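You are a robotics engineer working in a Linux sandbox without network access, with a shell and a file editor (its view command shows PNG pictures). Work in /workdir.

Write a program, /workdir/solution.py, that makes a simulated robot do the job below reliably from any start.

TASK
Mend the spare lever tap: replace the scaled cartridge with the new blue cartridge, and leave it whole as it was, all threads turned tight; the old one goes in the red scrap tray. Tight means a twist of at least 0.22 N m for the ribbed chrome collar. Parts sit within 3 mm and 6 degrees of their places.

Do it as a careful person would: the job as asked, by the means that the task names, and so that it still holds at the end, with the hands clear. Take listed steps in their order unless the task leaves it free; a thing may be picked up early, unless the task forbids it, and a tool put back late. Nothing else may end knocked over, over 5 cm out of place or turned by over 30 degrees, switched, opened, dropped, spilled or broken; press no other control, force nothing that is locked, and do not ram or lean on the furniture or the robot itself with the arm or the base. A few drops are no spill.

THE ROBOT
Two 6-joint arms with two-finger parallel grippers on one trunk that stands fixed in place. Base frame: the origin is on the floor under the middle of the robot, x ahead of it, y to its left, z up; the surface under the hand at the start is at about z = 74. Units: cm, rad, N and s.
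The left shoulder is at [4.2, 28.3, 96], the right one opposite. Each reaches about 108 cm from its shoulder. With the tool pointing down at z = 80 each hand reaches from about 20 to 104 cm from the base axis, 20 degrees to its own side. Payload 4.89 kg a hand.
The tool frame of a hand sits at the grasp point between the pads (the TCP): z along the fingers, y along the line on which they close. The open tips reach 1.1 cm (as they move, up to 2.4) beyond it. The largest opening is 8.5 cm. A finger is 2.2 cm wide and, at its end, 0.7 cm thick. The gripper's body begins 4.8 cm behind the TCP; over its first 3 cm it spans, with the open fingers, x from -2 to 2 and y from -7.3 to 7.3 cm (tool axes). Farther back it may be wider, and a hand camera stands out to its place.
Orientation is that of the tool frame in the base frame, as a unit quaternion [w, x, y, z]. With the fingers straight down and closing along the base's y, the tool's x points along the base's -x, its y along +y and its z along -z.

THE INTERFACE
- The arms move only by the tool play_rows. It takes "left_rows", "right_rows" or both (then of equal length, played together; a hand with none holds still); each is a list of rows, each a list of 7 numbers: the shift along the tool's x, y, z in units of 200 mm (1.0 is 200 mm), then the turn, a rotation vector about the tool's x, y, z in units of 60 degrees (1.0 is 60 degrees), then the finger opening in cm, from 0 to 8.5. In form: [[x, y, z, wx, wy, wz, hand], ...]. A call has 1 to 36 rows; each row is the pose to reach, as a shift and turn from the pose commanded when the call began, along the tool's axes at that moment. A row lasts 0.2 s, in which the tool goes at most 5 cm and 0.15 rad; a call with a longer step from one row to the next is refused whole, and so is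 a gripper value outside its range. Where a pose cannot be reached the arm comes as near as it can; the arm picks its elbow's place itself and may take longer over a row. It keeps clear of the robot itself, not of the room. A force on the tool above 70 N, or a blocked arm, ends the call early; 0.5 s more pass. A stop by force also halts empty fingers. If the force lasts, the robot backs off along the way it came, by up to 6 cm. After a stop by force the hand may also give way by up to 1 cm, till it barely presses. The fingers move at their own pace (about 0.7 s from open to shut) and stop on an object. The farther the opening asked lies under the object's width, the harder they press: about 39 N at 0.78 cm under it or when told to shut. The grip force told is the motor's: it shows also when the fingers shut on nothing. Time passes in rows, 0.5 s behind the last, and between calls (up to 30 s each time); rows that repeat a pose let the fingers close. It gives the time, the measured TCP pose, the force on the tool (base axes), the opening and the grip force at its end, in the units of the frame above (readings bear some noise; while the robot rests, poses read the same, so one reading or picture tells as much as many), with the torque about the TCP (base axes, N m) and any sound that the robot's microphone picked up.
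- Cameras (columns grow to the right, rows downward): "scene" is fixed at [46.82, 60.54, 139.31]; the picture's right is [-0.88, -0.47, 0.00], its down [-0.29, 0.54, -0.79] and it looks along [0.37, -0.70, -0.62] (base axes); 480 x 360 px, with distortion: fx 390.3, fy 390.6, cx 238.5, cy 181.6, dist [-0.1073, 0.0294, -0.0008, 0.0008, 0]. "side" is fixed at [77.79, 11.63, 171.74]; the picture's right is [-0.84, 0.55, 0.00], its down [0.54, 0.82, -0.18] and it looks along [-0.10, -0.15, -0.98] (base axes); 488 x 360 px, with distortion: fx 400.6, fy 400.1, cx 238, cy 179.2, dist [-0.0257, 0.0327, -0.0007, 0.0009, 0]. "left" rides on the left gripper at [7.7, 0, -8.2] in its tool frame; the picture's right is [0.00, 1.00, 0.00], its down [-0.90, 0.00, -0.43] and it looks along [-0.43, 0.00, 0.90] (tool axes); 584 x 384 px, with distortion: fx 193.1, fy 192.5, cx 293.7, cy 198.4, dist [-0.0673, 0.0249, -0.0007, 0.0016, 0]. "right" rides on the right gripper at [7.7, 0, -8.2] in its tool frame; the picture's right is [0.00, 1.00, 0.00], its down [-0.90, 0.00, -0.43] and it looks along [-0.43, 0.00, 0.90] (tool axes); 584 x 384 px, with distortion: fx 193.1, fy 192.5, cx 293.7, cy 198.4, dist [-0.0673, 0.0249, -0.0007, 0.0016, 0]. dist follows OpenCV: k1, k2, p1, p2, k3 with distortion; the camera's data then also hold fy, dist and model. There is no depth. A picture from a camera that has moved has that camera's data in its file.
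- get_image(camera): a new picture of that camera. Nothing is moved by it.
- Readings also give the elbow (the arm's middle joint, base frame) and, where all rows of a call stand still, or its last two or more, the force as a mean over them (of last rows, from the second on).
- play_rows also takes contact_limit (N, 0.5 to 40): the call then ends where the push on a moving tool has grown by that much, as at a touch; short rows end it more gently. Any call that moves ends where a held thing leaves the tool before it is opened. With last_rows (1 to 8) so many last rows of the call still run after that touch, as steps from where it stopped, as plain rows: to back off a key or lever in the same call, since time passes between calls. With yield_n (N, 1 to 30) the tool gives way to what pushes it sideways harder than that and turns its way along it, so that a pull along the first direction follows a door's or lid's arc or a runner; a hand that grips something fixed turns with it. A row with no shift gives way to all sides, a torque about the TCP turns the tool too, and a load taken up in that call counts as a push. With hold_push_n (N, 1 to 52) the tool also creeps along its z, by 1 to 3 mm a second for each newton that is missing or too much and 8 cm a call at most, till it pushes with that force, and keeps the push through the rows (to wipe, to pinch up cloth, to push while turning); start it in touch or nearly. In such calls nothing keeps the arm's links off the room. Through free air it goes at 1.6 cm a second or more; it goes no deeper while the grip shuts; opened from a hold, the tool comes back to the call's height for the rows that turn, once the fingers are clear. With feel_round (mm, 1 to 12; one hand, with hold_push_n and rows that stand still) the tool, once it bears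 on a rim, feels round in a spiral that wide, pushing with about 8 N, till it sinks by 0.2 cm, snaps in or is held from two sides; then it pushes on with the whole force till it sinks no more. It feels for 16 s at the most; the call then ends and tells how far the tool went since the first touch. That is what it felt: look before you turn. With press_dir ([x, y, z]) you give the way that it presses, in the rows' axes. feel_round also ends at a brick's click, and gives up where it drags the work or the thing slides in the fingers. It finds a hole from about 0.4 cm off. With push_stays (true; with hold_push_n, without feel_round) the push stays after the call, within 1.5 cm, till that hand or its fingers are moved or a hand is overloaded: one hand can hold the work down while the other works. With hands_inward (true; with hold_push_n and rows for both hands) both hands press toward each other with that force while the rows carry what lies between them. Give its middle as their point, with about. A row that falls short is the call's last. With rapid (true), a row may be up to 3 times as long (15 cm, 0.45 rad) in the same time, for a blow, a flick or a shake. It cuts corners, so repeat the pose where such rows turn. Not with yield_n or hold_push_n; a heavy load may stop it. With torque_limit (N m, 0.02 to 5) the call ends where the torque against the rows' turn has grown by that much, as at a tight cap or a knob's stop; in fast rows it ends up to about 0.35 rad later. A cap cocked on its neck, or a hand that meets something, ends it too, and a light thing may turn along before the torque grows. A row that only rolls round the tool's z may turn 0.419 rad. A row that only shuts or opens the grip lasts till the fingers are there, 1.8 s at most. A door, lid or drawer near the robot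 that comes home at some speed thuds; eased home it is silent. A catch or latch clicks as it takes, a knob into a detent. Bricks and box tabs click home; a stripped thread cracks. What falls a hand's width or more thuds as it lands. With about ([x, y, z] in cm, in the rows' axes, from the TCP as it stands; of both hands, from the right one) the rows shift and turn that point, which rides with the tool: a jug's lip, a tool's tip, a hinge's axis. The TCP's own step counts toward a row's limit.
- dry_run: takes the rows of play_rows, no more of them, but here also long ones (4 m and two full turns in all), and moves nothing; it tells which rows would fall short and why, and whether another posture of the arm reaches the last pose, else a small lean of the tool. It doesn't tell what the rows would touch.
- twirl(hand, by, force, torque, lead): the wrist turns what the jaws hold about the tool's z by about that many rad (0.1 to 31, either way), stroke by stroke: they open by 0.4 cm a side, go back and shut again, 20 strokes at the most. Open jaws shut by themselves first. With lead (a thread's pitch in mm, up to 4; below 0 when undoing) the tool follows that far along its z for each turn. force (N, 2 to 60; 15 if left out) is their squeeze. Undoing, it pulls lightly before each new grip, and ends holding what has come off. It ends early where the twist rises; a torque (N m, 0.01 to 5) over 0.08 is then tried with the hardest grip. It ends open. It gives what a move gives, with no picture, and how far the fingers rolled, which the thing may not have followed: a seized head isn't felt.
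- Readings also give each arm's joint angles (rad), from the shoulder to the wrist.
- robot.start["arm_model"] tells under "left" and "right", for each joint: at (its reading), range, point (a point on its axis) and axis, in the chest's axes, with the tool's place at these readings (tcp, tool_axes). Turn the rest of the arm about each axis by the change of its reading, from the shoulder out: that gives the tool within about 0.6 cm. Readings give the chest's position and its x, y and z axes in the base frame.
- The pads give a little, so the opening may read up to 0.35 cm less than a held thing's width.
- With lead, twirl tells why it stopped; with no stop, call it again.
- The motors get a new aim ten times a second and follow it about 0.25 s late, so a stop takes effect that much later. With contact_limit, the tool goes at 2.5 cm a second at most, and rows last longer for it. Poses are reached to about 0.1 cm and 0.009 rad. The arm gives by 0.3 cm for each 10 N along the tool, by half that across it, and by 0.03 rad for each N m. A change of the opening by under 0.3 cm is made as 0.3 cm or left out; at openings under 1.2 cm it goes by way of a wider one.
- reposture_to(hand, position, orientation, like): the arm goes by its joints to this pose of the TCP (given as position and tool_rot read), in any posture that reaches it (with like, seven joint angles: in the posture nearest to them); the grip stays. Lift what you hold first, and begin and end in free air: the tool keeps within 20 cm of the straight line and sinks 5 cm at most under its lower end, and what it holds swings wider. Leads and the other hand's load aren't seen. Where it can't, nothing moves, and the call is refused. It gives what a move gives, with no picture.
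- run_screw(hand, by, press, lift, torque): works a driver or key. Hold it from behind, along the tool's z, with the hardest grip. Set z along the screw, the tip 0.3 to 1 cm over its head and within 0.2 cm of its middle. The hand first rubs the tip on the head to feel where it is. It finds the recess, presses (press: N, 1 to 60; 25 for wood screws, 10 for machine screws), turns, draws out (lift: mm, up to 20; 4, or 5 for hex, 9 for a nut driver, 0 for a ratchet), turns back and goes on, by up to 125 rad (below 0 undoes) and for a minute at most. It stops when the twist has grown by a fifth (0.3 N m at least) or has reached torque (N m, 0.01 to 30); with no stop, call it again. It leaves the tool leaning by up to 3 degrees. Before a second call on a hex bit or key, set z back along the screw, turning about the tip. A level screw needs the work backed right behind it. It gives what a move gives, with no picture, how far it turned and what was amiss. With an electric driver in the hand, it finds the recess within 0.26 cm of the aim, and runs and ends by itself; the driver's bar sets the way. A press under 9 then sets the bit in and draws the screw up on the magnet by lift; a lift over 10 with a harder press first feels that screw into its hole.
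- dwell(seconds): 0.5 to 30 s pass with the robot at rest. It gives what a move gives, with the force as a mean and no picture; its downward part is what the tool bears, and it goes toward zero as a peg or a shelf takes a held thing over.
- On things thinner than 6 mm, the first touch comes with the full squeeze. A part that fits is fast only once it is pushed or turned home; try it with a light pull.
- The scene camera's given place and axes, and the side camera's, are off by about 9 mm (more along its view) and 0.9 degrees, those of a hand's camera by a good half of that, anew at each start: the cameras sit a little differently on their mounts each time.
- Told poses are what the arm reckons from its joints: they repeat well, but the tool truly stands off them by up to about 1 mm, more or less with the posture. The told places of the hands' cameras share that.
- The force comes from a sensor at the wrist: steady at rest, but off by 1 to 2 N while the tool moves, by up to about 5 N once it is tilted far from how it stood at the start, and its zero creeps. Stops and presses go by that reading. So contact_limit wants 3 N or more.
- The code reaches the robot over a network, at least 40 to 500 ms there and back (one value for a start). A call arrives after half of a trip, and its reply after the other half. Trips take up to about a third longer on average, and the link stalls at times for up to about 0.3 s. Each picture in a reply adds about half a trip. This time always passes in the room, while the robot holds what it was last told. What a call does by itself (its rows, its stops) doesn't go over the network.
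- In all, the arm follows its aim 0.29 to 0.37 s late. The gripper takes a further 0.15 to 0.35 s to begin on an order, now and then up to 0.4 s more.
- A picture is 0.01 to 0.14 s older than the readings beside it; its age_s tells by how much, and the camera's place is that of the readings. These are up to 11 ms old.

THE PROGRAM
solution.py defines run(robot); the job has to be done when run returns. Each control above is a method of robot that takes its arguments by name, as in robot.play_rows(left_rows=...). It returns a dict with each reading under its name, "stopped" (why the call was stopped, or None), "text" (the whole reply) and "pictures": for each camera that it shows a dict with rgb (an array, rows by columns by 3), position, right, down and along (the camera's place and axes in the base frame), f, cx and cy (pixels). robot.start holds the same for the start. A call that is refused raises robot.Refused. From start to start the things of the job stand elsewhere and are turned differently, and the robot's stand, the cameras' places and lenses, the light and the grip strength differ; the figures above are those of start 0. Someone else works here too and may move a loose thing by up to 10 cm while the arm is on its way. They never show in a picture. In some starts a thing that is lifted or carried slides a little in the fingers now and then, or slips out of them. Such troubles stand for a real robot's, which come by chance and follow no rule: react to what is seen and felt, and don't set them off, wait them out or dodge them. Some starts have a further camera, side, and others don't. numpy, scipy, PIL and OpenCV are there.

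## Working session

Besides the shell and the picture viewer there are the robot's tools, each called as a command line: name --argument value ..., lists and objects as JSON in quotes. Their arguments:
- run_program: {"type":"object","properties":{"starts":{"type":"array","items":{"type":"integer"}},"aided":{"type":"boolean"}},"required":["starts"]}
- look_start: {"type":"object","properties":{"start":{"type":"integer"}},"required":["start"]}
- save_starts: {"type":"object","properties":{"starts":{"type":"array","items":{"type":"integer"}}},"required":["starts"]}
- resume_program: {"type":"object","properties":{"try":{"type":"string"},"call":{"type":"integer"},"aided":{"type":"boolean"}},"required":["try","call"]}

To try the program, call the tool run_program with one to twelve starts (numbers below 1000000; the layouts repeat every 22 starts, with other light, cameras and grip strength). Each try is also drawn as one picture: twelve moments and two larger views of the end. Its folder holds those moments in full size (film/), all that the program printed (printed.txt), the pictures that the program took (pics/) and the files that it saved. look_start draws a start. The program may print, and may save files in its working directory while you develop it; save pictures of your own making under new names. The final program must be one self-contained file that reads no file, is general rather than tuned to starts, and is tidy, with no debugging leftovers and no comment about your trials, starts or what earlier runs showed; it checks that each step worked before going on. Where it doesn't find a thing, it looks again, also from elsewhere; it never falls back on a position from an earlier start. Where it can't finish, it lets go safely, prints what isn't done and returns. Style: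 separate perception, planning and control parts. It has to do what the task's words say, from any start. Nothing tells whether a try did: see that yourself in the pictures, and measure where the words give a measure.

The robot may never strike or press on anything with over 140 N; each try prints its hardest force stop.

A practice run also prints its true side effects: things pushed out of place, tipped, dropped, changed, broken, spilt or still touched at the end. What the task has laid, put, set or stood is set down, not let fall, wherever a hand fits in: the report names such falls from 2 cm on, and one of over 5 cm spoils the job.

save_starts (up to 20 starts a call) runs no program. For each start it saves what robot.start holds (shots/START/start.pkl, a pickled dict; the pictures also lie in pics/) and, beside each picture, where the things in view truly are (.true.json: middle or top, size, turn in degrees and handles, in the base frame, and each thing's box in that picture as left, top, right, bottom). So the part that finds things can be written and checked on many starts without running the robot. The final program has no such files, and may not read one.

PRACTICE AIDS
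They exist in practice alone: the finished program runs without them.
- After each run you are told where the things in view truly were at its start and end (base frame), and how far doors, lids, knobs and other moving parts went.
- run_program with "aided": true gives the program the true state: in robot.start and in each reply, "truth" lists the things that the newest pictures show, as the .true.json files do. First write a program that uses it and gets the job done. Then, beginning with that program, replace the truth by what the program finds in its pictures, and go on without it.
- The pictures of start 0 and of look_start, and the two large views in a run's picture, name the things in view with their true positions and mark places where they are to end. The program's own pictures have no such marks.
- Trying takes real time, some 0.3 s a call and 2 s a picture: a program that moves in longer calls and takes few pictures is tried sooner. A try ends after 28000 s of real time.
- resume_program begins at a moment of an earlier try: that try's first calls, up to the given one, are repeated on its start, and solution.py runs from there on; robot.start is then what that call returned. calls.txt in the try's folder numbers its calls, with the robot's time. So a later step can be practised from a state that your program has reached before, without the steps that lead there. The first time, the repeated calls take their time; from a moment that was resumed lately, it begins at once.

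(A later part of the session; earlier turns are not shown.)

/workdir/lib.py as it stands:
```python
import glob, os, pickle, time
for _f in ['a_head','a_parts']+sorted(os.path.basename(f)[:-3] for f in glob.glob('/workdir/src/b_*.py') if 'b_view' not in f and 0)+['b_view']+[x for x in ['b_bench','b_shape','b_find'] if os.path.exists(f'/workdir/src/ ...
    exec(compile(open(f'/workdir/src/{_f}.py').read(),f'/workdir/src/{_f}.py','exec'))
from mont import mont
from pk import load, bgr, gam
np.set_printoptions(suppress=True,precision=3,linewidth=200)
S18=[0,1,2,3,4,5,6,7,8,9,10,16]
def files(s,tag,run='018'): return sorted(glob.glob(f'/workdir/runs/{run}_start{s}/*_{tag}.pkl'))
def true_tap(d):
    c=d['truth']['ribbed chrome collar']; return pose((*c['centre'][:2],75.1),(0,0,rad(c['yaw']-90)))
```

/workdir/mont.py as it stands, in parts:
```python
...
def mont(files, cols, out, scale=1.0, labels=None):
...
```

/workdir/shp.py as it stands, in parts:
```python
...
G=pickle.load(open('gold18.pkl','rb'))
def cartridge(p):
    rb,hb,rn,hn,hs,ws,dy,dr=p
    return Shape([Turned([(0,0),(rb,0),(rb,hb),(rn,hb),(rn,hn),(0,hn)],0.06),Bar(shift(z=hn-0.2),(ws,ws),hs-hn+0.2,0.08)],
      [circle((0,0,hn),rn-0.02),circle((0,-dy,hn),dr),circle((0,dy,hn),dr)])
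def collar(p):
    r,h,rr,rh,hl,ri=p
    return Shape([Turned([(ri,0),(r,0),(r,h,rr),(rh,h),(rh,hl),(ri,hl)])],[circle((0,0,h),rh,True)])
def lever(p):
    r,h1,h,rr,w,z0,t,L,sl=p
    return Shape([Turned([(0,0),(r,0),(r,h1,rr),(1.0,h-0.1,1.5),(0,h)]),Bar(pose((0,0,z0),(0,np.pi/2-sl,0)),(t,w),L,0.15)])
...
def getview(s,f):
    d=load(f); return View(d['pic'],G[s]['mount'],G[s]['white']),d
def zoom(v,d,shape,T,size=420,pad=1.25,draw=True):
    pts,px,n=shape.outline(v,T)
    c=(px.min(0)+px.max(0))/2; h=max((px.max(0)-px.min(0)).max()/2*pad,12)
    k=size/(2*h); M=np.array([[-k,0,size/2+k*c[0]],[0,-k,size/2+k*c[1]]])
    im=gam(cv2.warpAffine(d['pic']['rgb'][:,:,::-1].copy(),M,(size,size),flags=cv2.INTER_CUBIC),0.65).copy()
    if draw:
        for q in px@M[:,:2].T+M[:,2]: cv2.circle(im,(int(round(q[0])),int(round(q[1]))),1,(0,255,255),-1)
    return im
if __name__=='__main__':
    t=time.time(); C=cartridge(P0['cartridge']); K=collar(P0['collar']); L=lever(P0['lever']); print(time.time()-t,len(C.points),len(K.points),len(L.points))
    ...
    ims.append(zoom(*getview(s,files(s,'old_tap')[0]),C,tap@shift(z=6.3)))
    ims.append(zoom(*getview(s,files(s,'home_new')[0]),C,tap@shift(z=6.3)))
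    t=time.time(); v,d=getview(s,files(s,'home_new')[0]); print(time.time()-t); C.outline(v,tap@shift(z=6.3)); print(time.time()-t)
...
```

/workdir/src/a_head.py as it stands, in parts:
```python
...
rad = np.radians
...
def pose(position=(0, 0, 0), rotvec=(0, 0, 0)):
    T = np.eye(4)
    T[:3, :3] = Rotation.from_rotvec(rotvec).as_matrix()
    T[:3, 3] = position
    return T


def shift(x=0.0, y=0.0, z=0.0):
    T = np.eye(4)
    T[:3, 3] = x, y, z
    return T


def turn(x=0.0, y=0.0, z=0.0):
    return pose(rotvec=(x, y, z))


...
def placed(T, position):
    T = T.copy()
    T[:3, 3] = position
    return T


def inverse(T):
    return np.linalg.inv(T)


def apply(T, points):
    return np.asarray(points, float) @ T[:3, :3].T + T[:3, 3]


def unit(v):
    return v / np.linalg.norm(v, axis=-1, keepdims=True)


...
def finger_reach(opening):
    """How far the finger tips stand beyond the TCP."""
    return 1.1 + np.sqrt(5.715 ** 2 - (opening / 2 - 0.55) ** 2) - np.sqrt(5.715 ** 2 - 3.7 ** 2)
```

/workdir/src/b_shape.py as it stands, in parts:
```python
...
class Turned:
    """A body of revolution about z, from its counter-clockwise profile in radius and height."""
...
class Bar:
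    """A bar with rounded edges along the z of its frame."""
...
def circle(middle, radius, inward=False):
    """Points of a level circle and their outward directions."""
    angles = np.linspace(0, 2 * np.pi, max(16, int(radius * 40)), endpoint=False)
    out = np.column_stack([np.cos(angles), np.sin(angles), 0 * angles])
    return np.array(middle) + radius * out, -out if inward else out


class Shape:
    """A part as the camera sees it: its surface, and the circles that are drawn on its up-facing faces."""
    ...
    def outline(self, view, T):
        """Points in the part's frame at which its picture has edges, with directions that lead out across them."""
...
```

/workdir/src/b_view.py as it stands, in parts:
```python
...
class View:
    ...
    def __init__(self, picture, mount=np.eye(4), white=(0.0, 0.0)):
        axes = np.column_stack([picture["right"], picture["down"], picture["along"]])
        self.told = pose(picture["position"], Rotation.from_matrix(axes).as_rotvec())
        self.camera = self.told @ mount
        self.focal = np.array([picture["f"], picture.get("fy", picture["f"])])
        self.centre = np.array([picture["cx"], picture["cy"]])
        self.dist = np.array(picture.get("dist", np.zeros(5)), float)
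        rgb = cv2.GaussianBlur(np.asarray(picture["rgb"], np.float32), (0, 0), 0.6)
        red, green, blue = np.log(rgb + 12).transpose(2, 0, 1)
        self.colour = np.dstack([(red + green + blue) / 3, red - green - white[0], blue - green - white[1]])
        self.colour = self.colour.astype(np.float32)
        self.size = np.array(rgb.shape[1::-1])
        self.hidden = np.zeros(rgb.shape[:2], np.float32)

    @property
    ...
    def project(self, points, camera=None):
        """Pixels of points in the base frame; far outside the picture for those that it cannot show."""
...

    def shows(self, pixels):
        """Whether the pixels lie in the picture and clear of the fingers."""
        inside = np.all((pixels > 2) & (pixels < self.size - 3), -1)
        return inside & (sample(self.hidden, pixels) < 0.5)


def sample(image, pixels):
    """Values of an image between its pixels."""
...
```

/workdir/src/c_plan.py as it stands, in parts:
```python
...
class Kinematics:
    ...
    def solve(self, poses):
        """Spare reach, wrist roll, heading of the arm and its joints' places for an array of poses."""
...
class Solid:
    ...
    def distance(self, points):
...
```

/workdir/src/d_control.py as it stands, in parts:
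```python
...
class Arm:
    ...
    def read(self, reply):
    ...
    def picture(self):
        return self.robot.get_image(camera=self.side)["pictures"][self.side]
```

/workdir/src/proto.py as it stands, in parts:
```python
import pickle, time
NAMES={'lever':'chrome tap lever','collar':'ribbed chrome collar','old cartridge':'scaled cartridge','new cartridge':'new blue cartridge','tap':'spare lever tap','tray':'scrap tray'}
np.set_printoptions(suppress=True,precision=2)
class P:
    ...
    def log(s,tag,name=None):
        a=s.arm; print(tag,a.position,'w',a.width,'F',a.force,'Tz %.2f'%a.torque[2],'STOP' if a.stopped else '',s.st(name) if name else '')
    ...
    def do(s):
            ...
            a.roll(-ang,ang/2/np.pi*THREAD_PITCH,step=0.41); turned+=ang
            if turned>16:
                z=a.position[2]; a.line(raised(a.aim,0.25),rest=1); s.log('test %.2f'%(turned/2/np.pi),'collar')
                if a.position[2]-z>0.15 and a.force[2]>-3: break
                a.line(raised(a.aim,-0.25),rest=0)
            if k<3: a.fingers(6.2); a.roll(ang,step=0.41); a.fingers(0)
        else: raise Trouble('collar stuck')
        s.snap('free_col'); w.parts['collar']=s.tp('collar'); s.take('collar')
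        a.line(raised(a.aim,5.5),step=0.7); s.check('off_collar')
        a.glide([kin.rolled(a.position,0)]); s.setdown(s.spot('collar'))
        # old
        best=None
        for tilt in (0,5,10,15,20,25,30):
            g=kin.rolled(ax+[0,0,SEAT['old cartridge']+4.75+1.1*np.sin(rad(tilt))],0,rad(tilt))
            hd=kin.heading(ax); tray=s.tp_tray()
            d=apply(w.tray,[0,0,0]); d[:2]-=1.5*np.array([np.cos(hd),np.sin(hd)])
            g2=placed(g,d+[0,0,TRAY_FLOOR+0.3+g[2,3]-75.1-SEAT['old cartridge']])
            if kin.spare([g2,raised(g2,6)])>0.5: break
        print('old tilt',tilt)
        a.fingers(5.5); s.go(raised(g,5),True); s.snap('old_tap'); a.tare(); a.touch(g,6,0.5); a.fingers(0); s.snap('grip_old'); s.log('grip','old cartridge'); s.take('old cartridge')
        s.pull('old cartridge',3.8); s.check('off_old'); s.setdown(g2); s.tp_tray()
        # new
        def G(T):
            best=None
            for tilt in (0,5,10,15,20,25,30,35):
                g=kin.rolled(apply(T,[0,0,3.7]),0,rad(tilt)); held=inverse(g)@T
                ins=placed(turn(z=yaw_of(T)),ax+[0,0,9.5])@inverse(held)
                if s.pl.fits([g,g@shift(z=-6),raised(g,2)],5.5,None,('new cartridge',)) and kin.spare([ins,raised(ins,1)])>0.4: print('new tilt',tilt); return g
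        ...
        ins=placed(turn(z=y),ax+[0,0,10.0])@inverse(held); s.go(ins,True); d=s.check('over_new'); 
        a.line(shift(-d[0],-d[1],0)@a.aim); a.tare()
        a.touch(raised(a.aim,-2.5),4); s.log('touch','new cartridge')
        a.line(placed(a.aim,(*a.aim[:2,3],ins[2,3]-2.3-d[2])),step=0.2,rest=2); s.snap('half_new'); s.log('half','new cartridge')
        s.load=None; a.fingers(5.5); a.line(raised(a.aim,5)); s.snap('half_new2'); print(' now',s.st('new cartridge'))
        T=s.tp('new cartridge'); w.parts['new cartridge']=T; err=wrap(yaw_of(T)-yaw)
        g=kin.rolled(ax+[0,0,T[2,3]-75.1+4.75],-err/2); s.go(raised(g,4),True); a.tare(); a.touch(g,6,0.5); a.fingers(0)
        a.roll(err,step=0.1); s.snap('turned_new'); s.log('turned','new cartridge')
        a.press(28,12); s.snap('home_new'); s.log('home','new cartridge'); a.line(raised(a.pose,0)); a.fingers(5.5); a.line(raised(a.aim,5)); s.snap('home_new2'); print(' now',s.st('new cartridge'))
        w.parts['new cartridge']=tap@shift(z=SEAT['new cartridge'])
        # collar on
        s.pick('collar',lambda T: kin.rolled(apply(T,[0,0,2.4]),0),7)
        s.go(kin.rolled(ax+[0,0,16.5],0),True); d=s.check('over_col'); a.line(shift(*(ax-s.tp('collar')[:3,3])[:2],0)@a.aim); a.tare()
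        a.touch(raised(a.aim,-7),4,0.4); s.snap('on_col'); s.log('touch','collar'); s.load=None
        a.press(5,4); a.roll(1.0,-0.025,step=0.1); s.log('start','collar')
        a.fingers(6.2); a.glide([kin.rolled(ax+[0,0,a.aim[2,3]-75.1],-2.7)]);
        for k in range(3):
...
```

View /workdir/v/a.png

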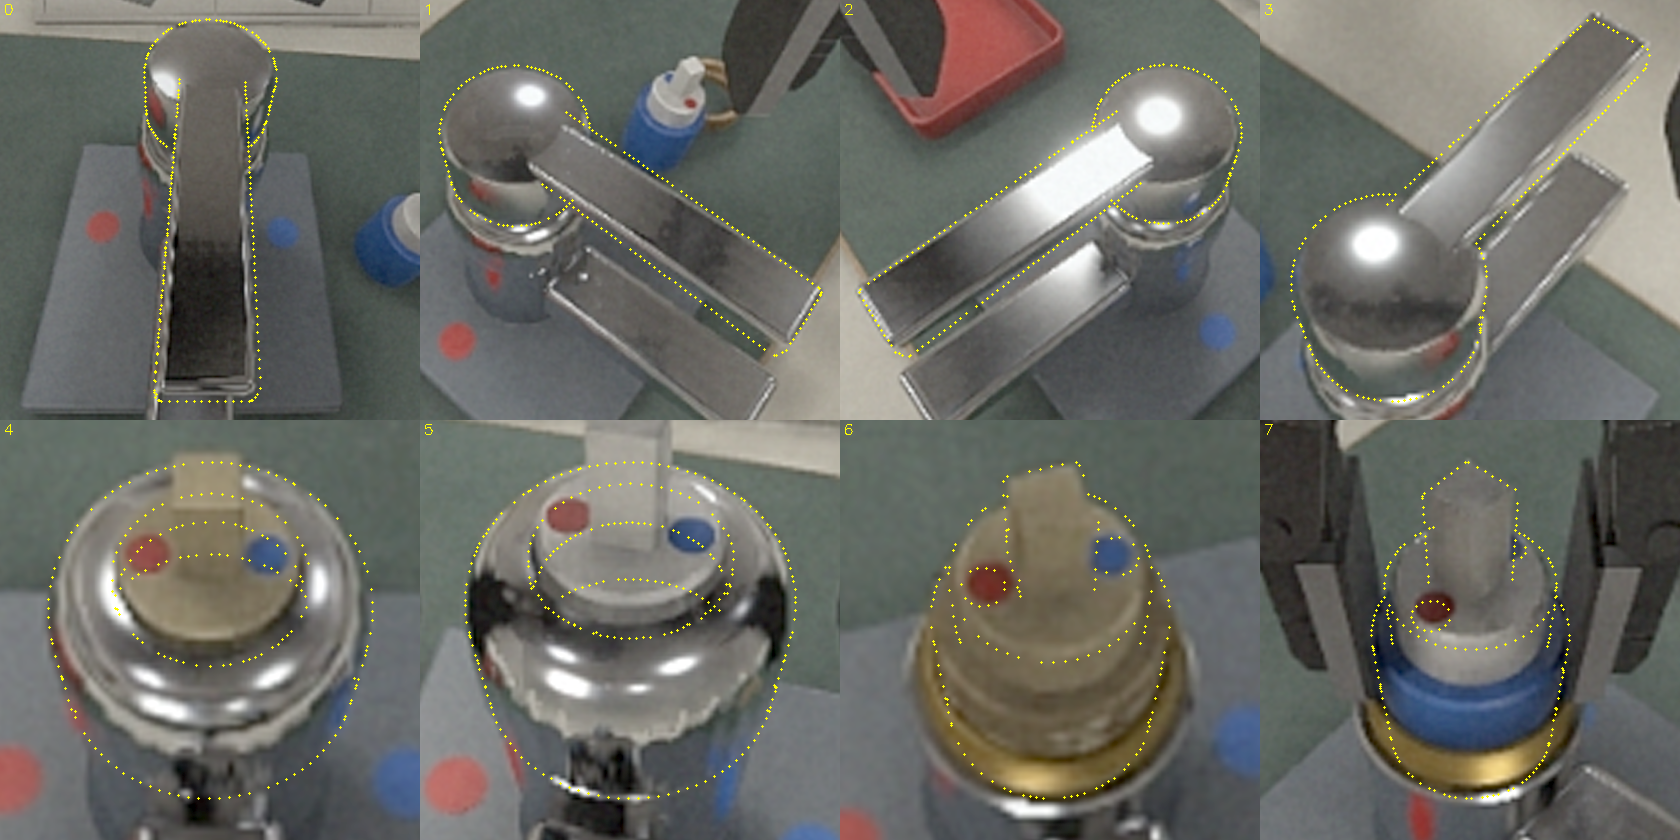

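```bash
cd /workdir && python - <<'E'
s=open('src/b_view.py').read()
s=s.replace('''        rgb = cv2.GaussianBlur(np.asarray(picture["rgb"], np.float32), (0, 0), 0.6)
        red, green, blue = np.log(rgb + 12).transpose(2, 0, 1)''','''        self.rgb = cv2.GaussianBlur(np.asarray(picture["rgb"], np.float32), (0, 0), 0.6) + 12
        red, green, blue = np.log(self.rgb).transpose(2, 0, 1)''')
s=s.replace('''        self.size = np.array(rgb.shape[1::-1])
        self.hidden = np.zeros(rgb.shape[:2], np.float32)
''','''        self.size = np.array(self.rgb.shape[1::-1])
        self.hidden = np.zeros(self.rgb.shape[:2], np.float32)
''')
s=s.replace('''    def shows(self, pixels):''','''    def hide(self, points):
        """Leave out the part of the picture that a convex thing with these corners covers."""
        cv2.fillConvexPoly(self.hidden, cv2.convexHull(np.round(self.project(points)).astype(np.int32)), 1)

    def hide_hand(self, tool, opening):
        half, tip = opening / 2, finger_reach(opening)
        pad = [(1.15, half, tip), (1.15, half + 0.8, tip), (1.15, half, tip - 3.8), (1.15, half + 1.3, tip - 2.4)]
        link = [(1.4, half, tip - 3.8), (1.4, half + 1.5, tip - 2.7), (2.0, half - 0.2, tip - 4.6),
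                (1.5, half + 3.2, tip - 3.6), (2.0, 0.6, -7.5), (2.0, 7.5, -7.5)]
        for corners, side in itertools.product((pad, link), (-1, 1)):
            self.hide(apply(tool, [(sign * x, side * y, z) for x, y, z in corners for sign in (-1, 1)]))
        self.hide(apply(tool, [(x, y, z) for x in (-2, 2) for y in (-4, 4) for z in (-6.6, -9)]))

    def shows(self, pixels):''')
open('src/b_view.py','w').write(s)
E
cat > t2.py <<'E'
from shp import *
ims=[]
for s,tag in [(1,'pre_col'),(7,'pre_col'),(3,'at_new'),(1,'over_new'),(7,'over_col'),(4,'over_lev')]:
    v,d=getview(s,files(s,tag)[0]); v.hide_hand(d['pose'],d['w'])
    im=gam(d['pic']['rgb'][:,:,::-1],0.5).copy()
    c,_=cv2.findContours((v.hidden>0).astype(np.uint8),cv2.RETR_LIST,cv2.CHAIN_APPROX_NONE)
    cv2.drawContours(im,c,-1,(0,255,255),1); ims.append(im[::-1,::-1][:240].copy())
mont(ims,2,'v/a.png',1.5)
E
python t2.py
```

```text
(no output)
```

View /workdir/v/a.png

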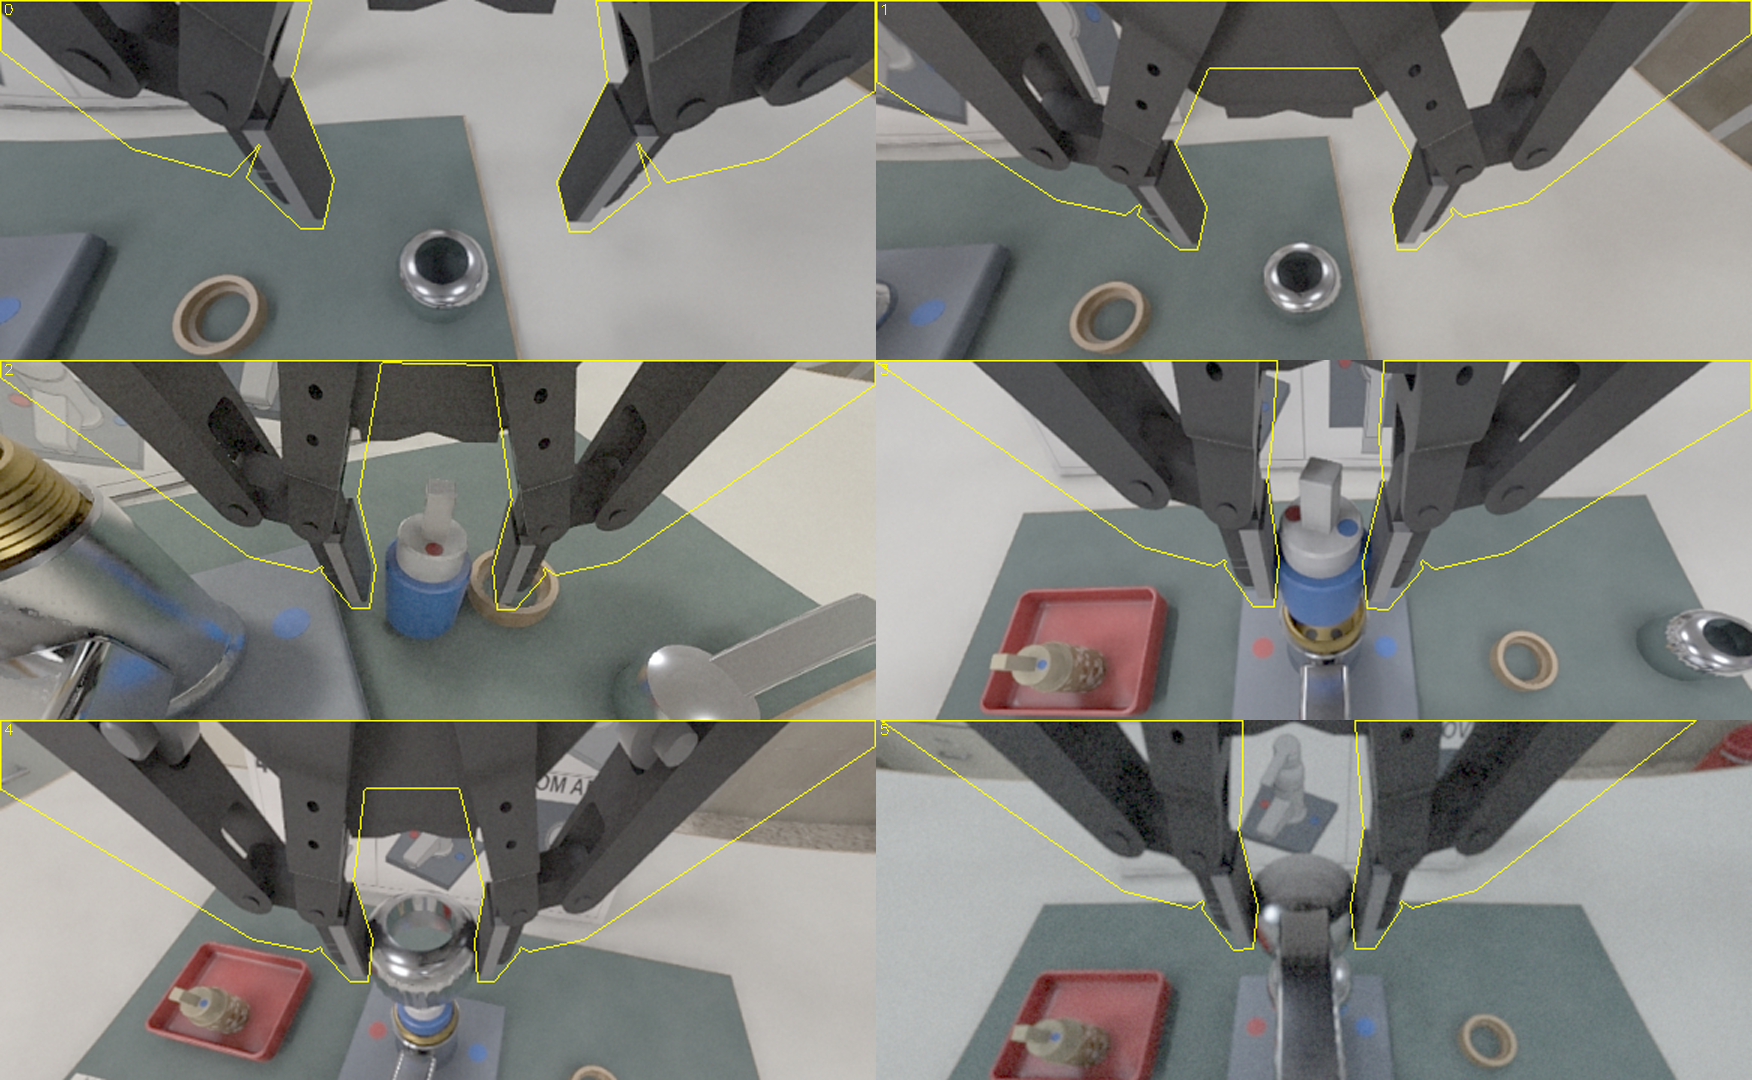

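```bash
cd /workdir && python - <<'E'
s=open('src/b_view.py').read()
s=s.replace('''(1.4, half + 1.5, tip - 2.7), (2.0, half - 0.2, tip - 4.6),
                (1.5, half + 3.2, tip - 3.6), (2.0, 0.6, -7.5), (2.0, 7.5, -7.5)]''','''(1.4, half + 1.5, tip - 3.1), (2.0, half - 0.1, tip - 4.8),
                (1.4, half + 3.0, tip - 4.2), (2.0, 0.6, -7.5), (1.5, 6.8, -7.5)]''').replace("for z in (-6.6, -9)","for z in (-4.8, -9)")
open('src/b_view.py','w').write(s)
E
cat >> src/b_shape.py <<'E'
def edges_near(view, pixels, across, reach):
    """Offsets and strengths (0 to 1) of the edges that cross short lines through the pixels."""
    steps = np.arange(-reach - 1, reach + 1.1, 0.5)
    along = across[:, ::-1] * (1, -1)
    lines = pixels[:, None] + steps[:, None] * across[:, None]
    profile = sum(sample(view.rgb, lines + side * along[:, None]) for side in (-1.2, 0, 1.2)) / 3
    change = profile[:, 2:] - profile[:, :-2]
    level = profile[:, 1:-1].mean(-1)
    grey = change.mean(-1)
    size = np.sqrt(grey ** 2 + 2 * np.sum((change - grey[..., None]) ** 2, -1))
    before, middle, after = size[:, :-2], size[:, 1:-1], size[:, 2:]
    offsets = steps[2:-2] + 0.25 * (before - after) / np.minimum(before - 2 * middle + after, -1e-6)
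    contrast = np.maximum(middle - 1.5, 0) / level[:, 1:-1]
    strengths = (middle > before) & (middle >= after)
    return np.clip(offsets, -reach - 1, reach + 1), strengths * contrast ** 2 / (contrast ** 2 + 0.05 ** 2)


def agreement(offsets, strengths, width):
    """For each line: the edge's offset as the near edges make it likely, and the trust in it."""
    weights = strengths * np.exp(-0.5 * (offsets / width) ** 2)
    total = weights.sum(1)
    return np.sum(weights * offsets, 1) / np.maximum(total, 1e-9), total / (total + 0.25)


E
cat > dims.py <<'E'
from shp import *
from scipy.optimize import minimize
def score(shape,data,width=0.6):
    tot=0;n=0
    for v,T,zmin in data:
        pts,px,ac=shape.outline(v,T); k=v.shows(px)&(pts[:,2]>zmin)
        o,st=edges_near(v,px[k],ac[k],2.0)
        tot+=np.max(st*np.exp(-0.5*(o/width)**2),1).mean()
    return tot/len(data)
def data(tags,z,zmin=-1,starts=(1,2,3,5,6,9,10)):
    out=[]
    for s in starts:
        for t in tags:
            for f in files(s,t):
                v,d=getview(s,f); v.hide_hand(d['pose'],d['w']); out.append((v,G[s]['tap']@shift(z=z),zmin))
    return out
def fit(make,p0,D,steps,width=0.6):
    p=np.array(p0,float); best=score(make(p),D,width)
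    for sc in (1,1,0.5,0.25):
        for i in np.flatnonzero(steps):
            for sg in (1,-1):
                while True:
                    q=p.copy(); q[i]+=sg*sc*steps[i]; b=score(make(q),D,width)
                    if b<=best: break
                    p,best=q,b
        print(round(best,3),p)
    return p
if __name__=='__main__':
    fit(lever,[2.1,2.4,3.1,0.8,0.9,2.6,0.25,8.75,0.0],data(['cal'],11.05,starts=(1,3,5,9)),[.06,.1,.06,.15,.05,.06,.06,.08,.01])
    fit(cartridge,[1.72,3.4,1.25,4.7,6.4,0.48,0.87,0.3],data(['old_tap','grip_old','home_new','home_new2'],6.3,2.4),[.04,.06,.04,.06,.06,.03,.03,.02])
E
python dims.py
```

```text
0.538 [2.04 2.3  3.04 0.8  0.85 2.66 0.25 8.75 0.02]
0.552 [2.04 2.3  3.04 0.8  0.85 2.6  0.25 8.75 0.03]
0.558 [2.04  2.3   3.04  0.875 0.85  2.57  0.25  8.75  0.03 ]
0.564 [2.055 2.275 3.085 0.912 0.85  2.57  0.25  8.75  0.03 ]
0.512 [1.76 3.28 1.29 4.64 6.4  0.48 0.84 0.3 ]
0.512 [1.76 3.28 1.29 4.64 6.4  0.48 0.84 0.3 ]
0.516 [1.76  3.31  1.29  4.64  6.4   0.465 0.825 0.31 ]
0.522 [1.75  3.31  1.29  4.64  6.43  0.457 0.832 0.31 ]
```

```bash
cd /workdir && cat > t2.py <<'E'
from shp import *
L=lever([2.055,2.275,3.085,0.912,0.85,2.57,0.25,8.75,0.03]); C=cartridge([1.75,3.31,1.29,4.64,6.43,0.457,0.832,0.31]); K=collar([2.42,2.8,1.0,1.35,2.0,2.1])
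ims=[]; s=9; tap=G[s]['tap']
def tp(d,n):
    t=d['truth'][n]; c=np.array(t['centre'])+G[s]['tap'][:3,3]-G[s]['true'][:3,3]; R=turn(z=rad(t['yaw']-90))
    if 'lever' in n: return placed(R,c)@shift(-3.35,0,-1.55)
    if 'collar' in n: return placed(R,c)@shift(0,0,-1.4)
    return placed(R@turn(y=rad(t['tilt'])),c)@shift(0,0,-3.05)
for k in (3,5): ims.append(zoom(*getview(s,files(s,'cal')[k]),L,tap@shift(z=11.05),pad=1.1,size=480))
for tag,n,sh in [('at_lev','chrome tap lever',L),('at_col','chrome tap lever',L),('at_col','ribbed chrome collar',K),('pre_col','ribbed chrome collar',K),('over_col','ribbed chrome collar',K),('half_new2','ribbed chrome collar',K),('at_new','new blue cartridge',C),('pre_new','new blue cartridge',C),('home_new','new blue cartridge',C),('set_lev','new blue cartridge',C)]:
    v,d=getview(s,files(s,tag)[0]); ims.append(zoom(v,d,sh,tp(d,n),pad=1.15,size=480))
mont(ims,4,'v/a.png')
E
python t2.py
```

```text
(no output)
```

View /workdir/v/a.png

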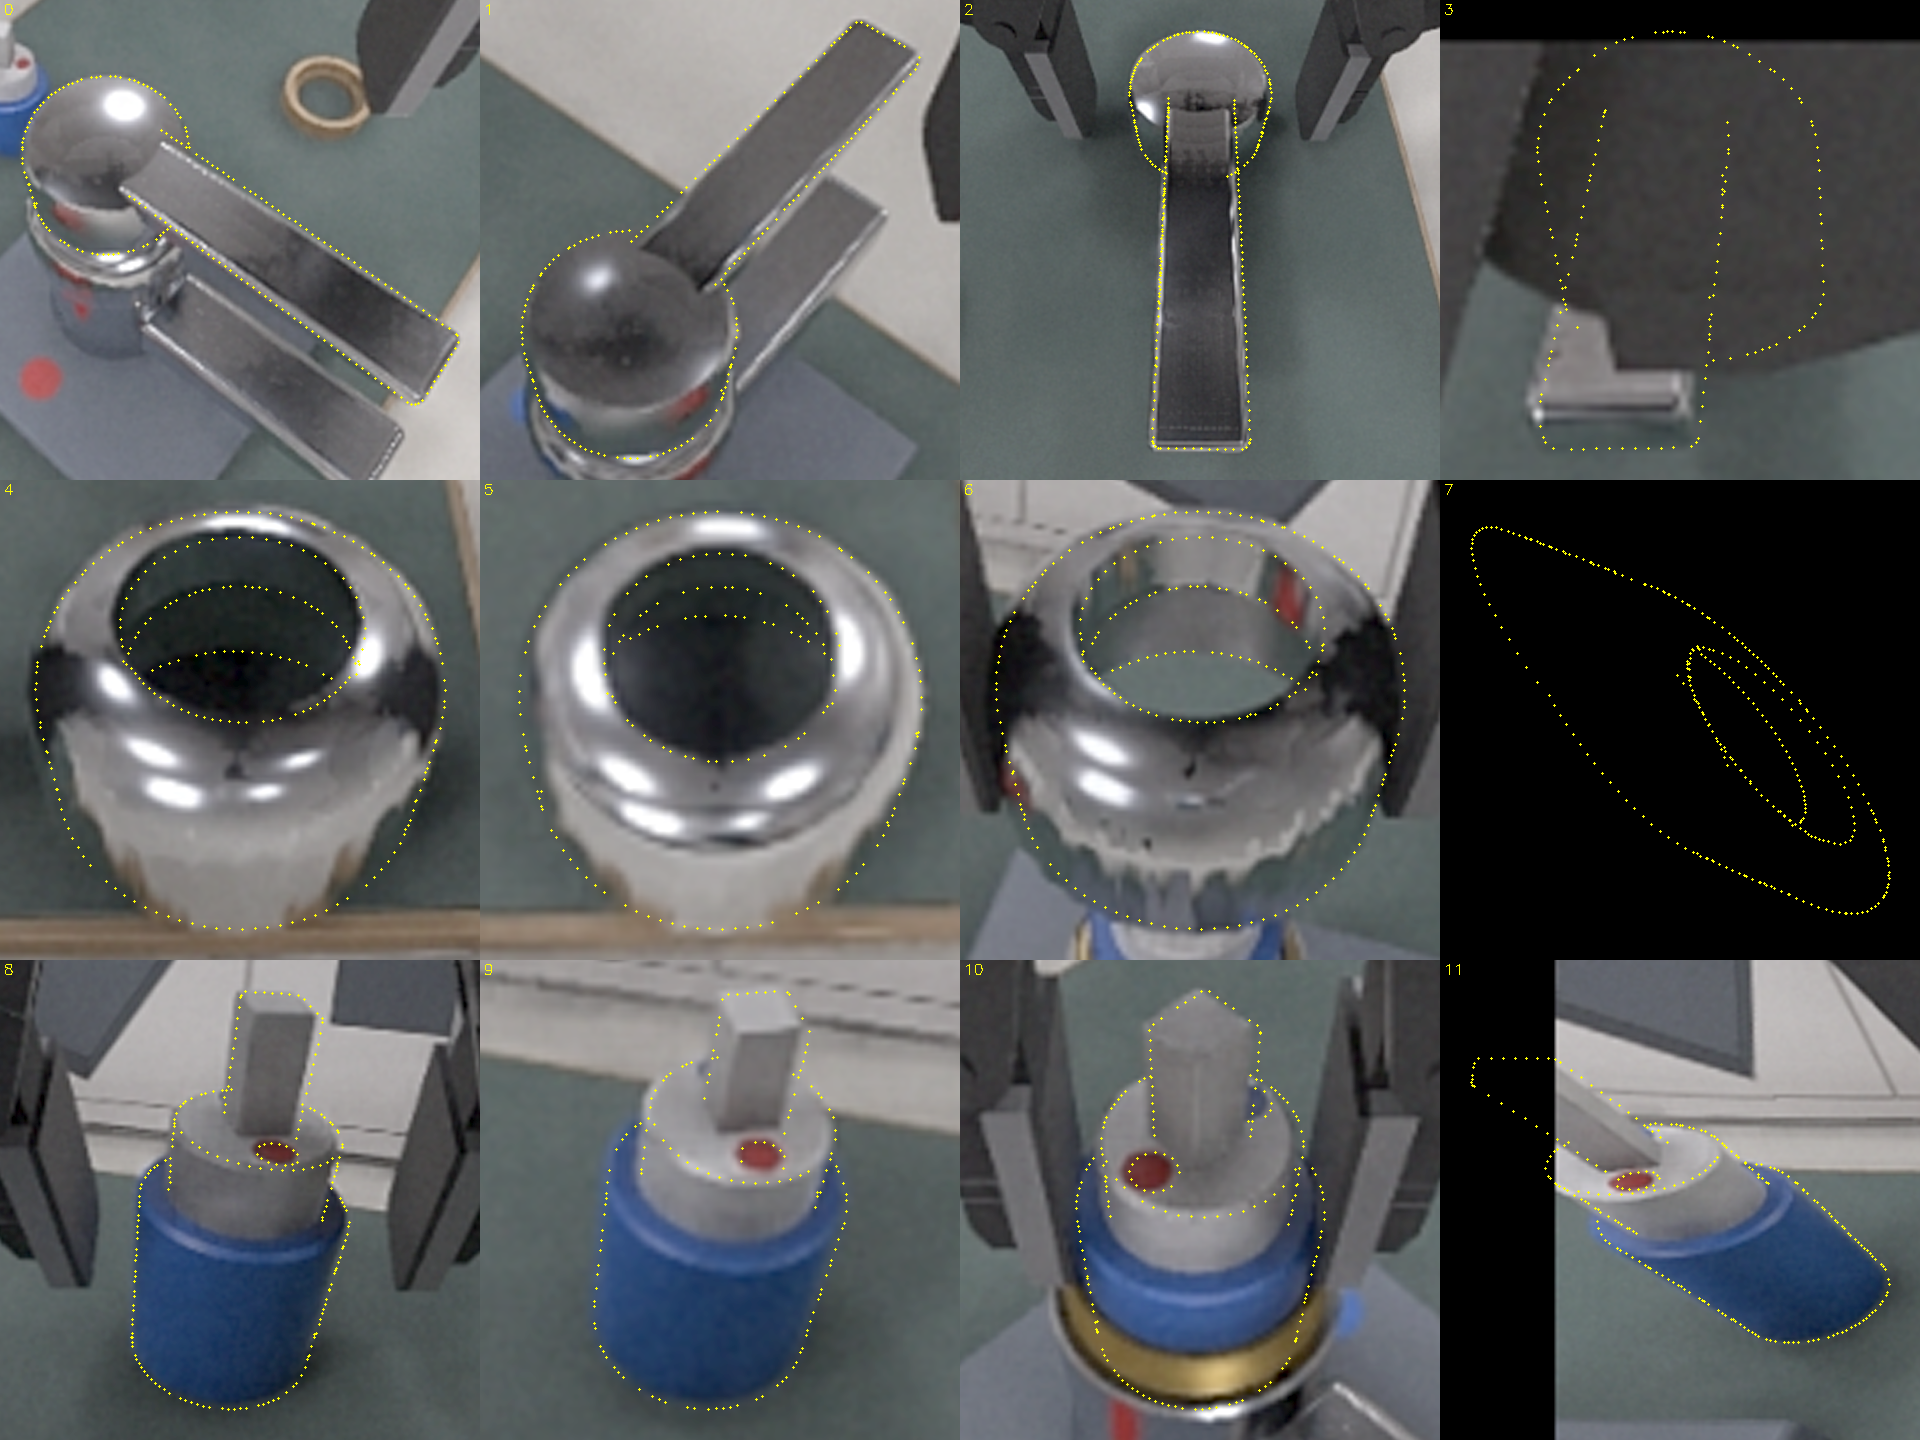

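```bash
cd /workdir && cat >> src/b_shape.py <<'E'
def moved(T, frame, motion):
    """A pose after a shift and a turn that are given in another frame."""
    return frame @ pose(motion[:3], motion[3:]) @ inverse(frame) @ T


def open_outline(shape, view, T, solids):
    """The stretches of a part's outline that neither the hand nor other things hide."""
    points, pixels, across = shape.outline(view, T)
    points = apply(T, points)
    keep = view.shows(pixels - 1.5 * across) & view.shows(pixels + 1.5 * across)
    sight = points[:, None] + (0.1 * 1.35 ** np.arange(17))[:, None] * unit(view.eye - points)[:, None]
    for solid in solids:
        keep &= solid.distance(sight).min(1) > 0
    return points[keep], pixels[keep], across[keep]


def pixel_motion(view, points, frame):
    """How the pixels of points move with each shift along and each turn about a frame's axes."""
    pixels = view.project(points)
    return np.stack([(view.project(apply(moved(np.eye(4), frame, 1e-4 * motion), points)) - pixels) / 1e-4
                     for motion in np.eye(6)], -1)


def refine(shape, views, T, frame, spread, solids=(), widths=(2.5, 1.7, 1.2, 0.9, 0.7, 0.7)):
    """Lay a part's outline on the edges in the pictures.

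    `spread` tells how far it may have shifted along and turned about the axes of `frame`.
    Returns the pose and the share of the outline that the pictures bear out.
    """
    motion, stiffness, share = np.zeros(6), np.diag(1 / np.square(spread)), 0.0
    for width in widths:
        slopes, offsets, strengths = [], [], []
        for view in views:
            points, pixels, across = open_outline(shape, view, moved(T, frame, motion), solids)
            slopes.append(np.einsum("ni,nik->nk", across, pixel_motion(view, points, frame @ shift(*motion[:3]))))
            for store, values in zip((offsets, strengths), edges_near(view, pixels, across, np.ceil(2.5 * width))):
                store.append(values)
        slopes, offsets, strengths = np.vstack(slopes), np.vstack(offsets), np.vstack(strengths)
        if len(slopes) < 20:
            return T, 0.0
        step = np.zeros(6)
        for _ in range(5):
            rest, trust = agreement(offsets - (slopes @ step)[:, None], strengths, width)
            weighted = slopes.T * (0.4 * trust)
            step += np.linalg.solve(weighted @ slopes + stiffness, weighted @ rest - stiffness @ (motion + step))
        motion += step
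        share = np.max(strengths * np.exp(-0.5 * ((offsets - (slopes @ step)[:, None]) / 0.7) ** 2), 1).mean()
    return moved(T, frame, motion), float(share)


E
cat > dims.py <<'E'
from shp import *
def cartridge(p):
    rb,hb,rn,hn,hs,ws,dy,dr,e=p
    return Shape([Turned([(0,0),(rb,0,e),(rb,hb,e),(rn,hb),(rn,hn),(0,hn)],0.06),Bar(shift(z=hn-0.2),(ws,ws),hs-hn+0.2,0.08)],
      [circle((0,0,hb),rn+0.02),circle((0,0,hn),rn-0.02),circle((0,-dy,hn),dr),circle((0,dy,hn),dr)])
def collar(p):
    r,h,rr,rh,hl,ri,h1,r1=p
    return Shape([Turned([(ri,0),(r,0),(r,h1,rr),(r1,h,0.5),(rh,h),(rh,hl),(ri,hl)])],[circle((0,0,h),rh,True)])
def lever(p):
    r,h1,h,rr,w,z0,t,L,z1,xk,zr=p
    return Shape([Turned([(0,0),(r,0),(r,h1,rr),(1.0,h-0.1,1.5),(0,h)]),
      Bar(pose((xk,0,z0),(0,np.pi/2-np.arctan2(z1-z0,L-xk),0)),(t,w),L-xk,0.12),
      Bar(pose((1,0,zr),(0,np.pi/2-np.arctan2(z0-zr,xk-1),0)),(t,w),np.hypot(xk-1,z0-zr)+0.1,0.12)])
NM={'lever':'chrome tap lever','collar':'ribbed chrome collar','new':'new blue cartridge','old':'scaled cartridge'}
def tp(s,d,n):
    t=d['truth'][NM[n]]; c=np.array(t['centre'])+G[s]['tap'][:3,3]-G[s]['true'][:3,3]; R=turn(z=rad(t['yaw']-90))
    if n=='lever': return placed(R,c)@shift(-3.35,0,-1.55)
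    if n=='collar': return placed(R,c)@shift(0,0,-1.4)
    return placed(R@turn(y=rad(t['tilt'])),c)@shift(0,0,-3.05)
def data(n,tags,starts=(1,2,3,5,6,9,10)):
    out=[]
    for s in starts:
        for t in tags:
            for f in files(s,t):
                v,d=getview(s,f); v.hide_hand(d['pose'],d['w']); out.append([v,tp(s,d,n),tp(s,d,n)])
    return out
def score(shape,D,width=0.6):
    tot=0
    for v,T,_ in D:
        pts,px,ac=open_outline(shape,v,T,())
        o,st=edges_near(v,px,ac,2.0); tot+=np.max(st*np.exp(-0.5*(o/width)**2),1).mean()
    return tot/len(D)
def fit(make,p0,D,steps,width=0.6):
    p=np.array(p0,float)
    for sc in (1,1,0.5,0.5,0.25):
        sh=make(p)
        for x in D: x[1]=refine(sh,[x[0]],x[2],x[2],[.04,.04,.015,.004,.004,.015],widths=(1.2,0.8,0.7))[0]
        best=score(sh,D,width)
        for i in np.flatnonzero(steps):
            for sg in (1,-1):
                while True:
                    q=p.copy(); q[i]+=sg*sc*steps[i]; b=score(make(q),D,width)
                    if b<=best: break
                    p,best=q,b
        print(round(best,3),p.round(3).tolist(),np.mean([(inverse(x[2])@x[1])[:3,3] for x in D],0),flush=True)
    return p
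if __name__=='__main__':
    import sys
    if sys.argv[1]=='0':
        fit(lever,[2.07,2.3,3.08,0.9,0.85,2.78,0.24,8.78,2.8,3.4,2.2],data('lever',['cal','at_lev','pre_lev','set_lev'],(1,3,5,9)),[.04,.1,.05,.15,.03,.05,.04,.05,.05,.3,.1])
    else:
        fit(cartridge,[1.74,3.35,1.27,4.64,6.43,0.457,0.85,0.3,0.1],data('new',['pre_new','at_new','grip_new','over_new']),[.03,.05,.03,.05,.05,.02,.03,.02,.04])
        fit(collar,[2.45,2.8,0.8,1.39,2.0,2.1,2.3,1.7],data('collar',['pre_col','at_col','set_col','off_collar','lifted_col']),[.03,.04,.1,.03,.1,.05,.1,.1])
E
(python dims.py 0 > o0.txt &  python dims.py 1 > o1.txt; wait); cat o0.txt o1.txt
```

```text
0.587 [2.03, 2.3, 3.13, 0.9, 0.85, 2.63, 0.2, 8.78, 2.9, 3.4, 2.2] [-0.012 -0.011 -0.005]
0.596 [2.03, 2.3, 3.13, 0.9, 0.85, 2.63, 0.2, 8.78, 2.9, 3.4, 2.2] [-0.014 -0.009 -0.002]
0.598 [2.03, 2.3, 3.105, 0.9, 0.85, 2.63, 0.2, 8.755, 2.925, 3.4, 2.2] [-0.014 -0.009 -0.002]
0.6 [2.03, 2.3, 3.13, 0.9, 0.85, 2.63, 0.2, 8.755, 2.925, 3.4, 2.2] [-0.009 -0.008 -0.001]
0.604 [2.04, 2.275, 3.155, 0.9, 0.857, 2.63, 0.2, 8.742, 2.925, 3.4, 2.175] [-0.007 -0.009 -0.001]
0.654 [1.74, 3.4, 1.27, 4.64, 6.43, 0.457, 0.85, 0.32, 0.1] [ 0.     0.01  -0.001]
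0.661 [1.74, 3.4, 1.27, 4.64, 6.43, 0.457, 0.85, 0.32, 0.14] [-0.001  0.008 -0.002]
0.671 [1.74, 3.425, 1.285, 4.615, 6.405, 0.447, 0.835, 0.31, 0.14] [-0.002  0.006 -0.001]
0.674 [1.74, 3.425, 1.285, 4.615, 6.43, 0.447, 0.835, 0.31, 0.14] [-0.003  0.005  0.001]
0.674 [1.74, 3.438, 1.285, 4.615, 6.43, 0.447, 0.835, 0.31, 0.15] [-0.002  0.006 -0.   ]
0.539 [2.48, 2.88, 1.4, 1.36, 2.0, 2.1, 2.4, 1.7] [-0.053 -0.026  0.007]
0.55 [2.48, 2.88, 1.4, 1.36, 2.0, 2.1, 2.5, 1.7] [-0.037 -0.028  0.007]
0.56 [2.48, 2.9, 1.5, 1.36, 2.05, 2.1, 2.45, 1.7] [-0.037 -0.028  0.006]
0.563 [2.48, 2.92, 1.55, 1.36, 2.05, 2.125, 2.45, 1.7] [-0.028 -0.028  0.004]
0.568 [2.48, 2.92, 1.55, 1.36, 2.05, 2.138, 2.45, 1.725] [-0.02  -0.029  0.003]
```

```bash
cd /workdir && cat > t2.py <<'E'
from dims import *
def collar(p):
    r,h,a,b,rh,hl,ri,z0=p
    arc=[(r-a+a*np.cos(t),h-b+b*np.sin(t),0.7) for t in np.linspace(0,np.pi/2,5)]
    return Shape([Turned([(ri,z0),(r,z0),*arc,(rh,h),(rh,hl),(ri,hl)])],[circle((0,0,h),rh,True)])
p=fit(collar,[2.46,2.85,1.0,1.1,1.37,2.05,2.12,0],data('collar',['pre_col','at_col','set_col','off_collar','lifted_col','over_col']),[.03,.04,.05,.1,.03,.1,.05,.05])
K=collar(p); ims=[]
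for s in (1,3,9):
  for tag in ('at_col','pre_col','off_collar','over_col'):
    v,d=getview(s,files(s,tag)[0]); v.hide_hand(d['pose'],d['w']); T=tp(s,d,'collar'); T2,sh=refine(K,[v],T,T,[.2,.2,.02,.005,.005,.01]); print(s,tag,T2[:3,3]-T[:3,3],sh)
    ims.append(zoom(v,d,K,T2,pad=1.15,size=400))
mont(ims,4,'v/a.png')
E
python t2.py
```

```text
0.559 [2.49, 2.89, 1.15, 1.2, 1.37, 2.05, 2.12, 0.0] [-0.034 -0.028  0.006]
0.566 [2.49, 2.93, 1.2, 1.2, 1.37, 2.05, 2.12, 0.0] [-0.031 -0.029  0.005]
0.579 [2.475, 2.93, 1.2, 1.15, 1.37, 2.05, 2.145, 0.0] [-0.019 -0.028  0.002]
0.586 [2.475, 2.95, 1.225, 1.15, 1.37, 2.05, 2.145, 0.0] [-0.015 -0.029  0.002]
0.595 [2.46, 2.95, 1.225, 1.15, 1.37, 2.05, 2.145, 0.0] [-0.01  -0.028  0.   ]
1 at_col [-0.01   0.051 -0.   ] 0.5556479335948618
1 pre_col [0.007 0.029 0.001] 0.5084242728682012
1 off_collar [-0.011 -0.032  0.   ] 0.7090643763256967
1 over_col [ 0.02  0.04 -0.  ] 0.6863149710818827
3 at_col [ 0.015  0.069 -0.001] 0.6381660540753507
3 pre_col [0.049 0.04  0.   ] 0.5937466746404417
3 off_collar [0.005 0.024 0.001] 0.7083990409409145
3 over_col [ 0.009  0.048 -0.003] 0.6533902604233034
9 at_col [0.007 0.065 0.005] 0.5778942057374504
9 pre_col [0.017 0.043 0.001] 0.5300314461004204
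9 off_collar [-0.031  0.043  0.004] 0.7103347103349271
9 over_col [-0.065  0.055  0.001] 0.6168227158304341
```

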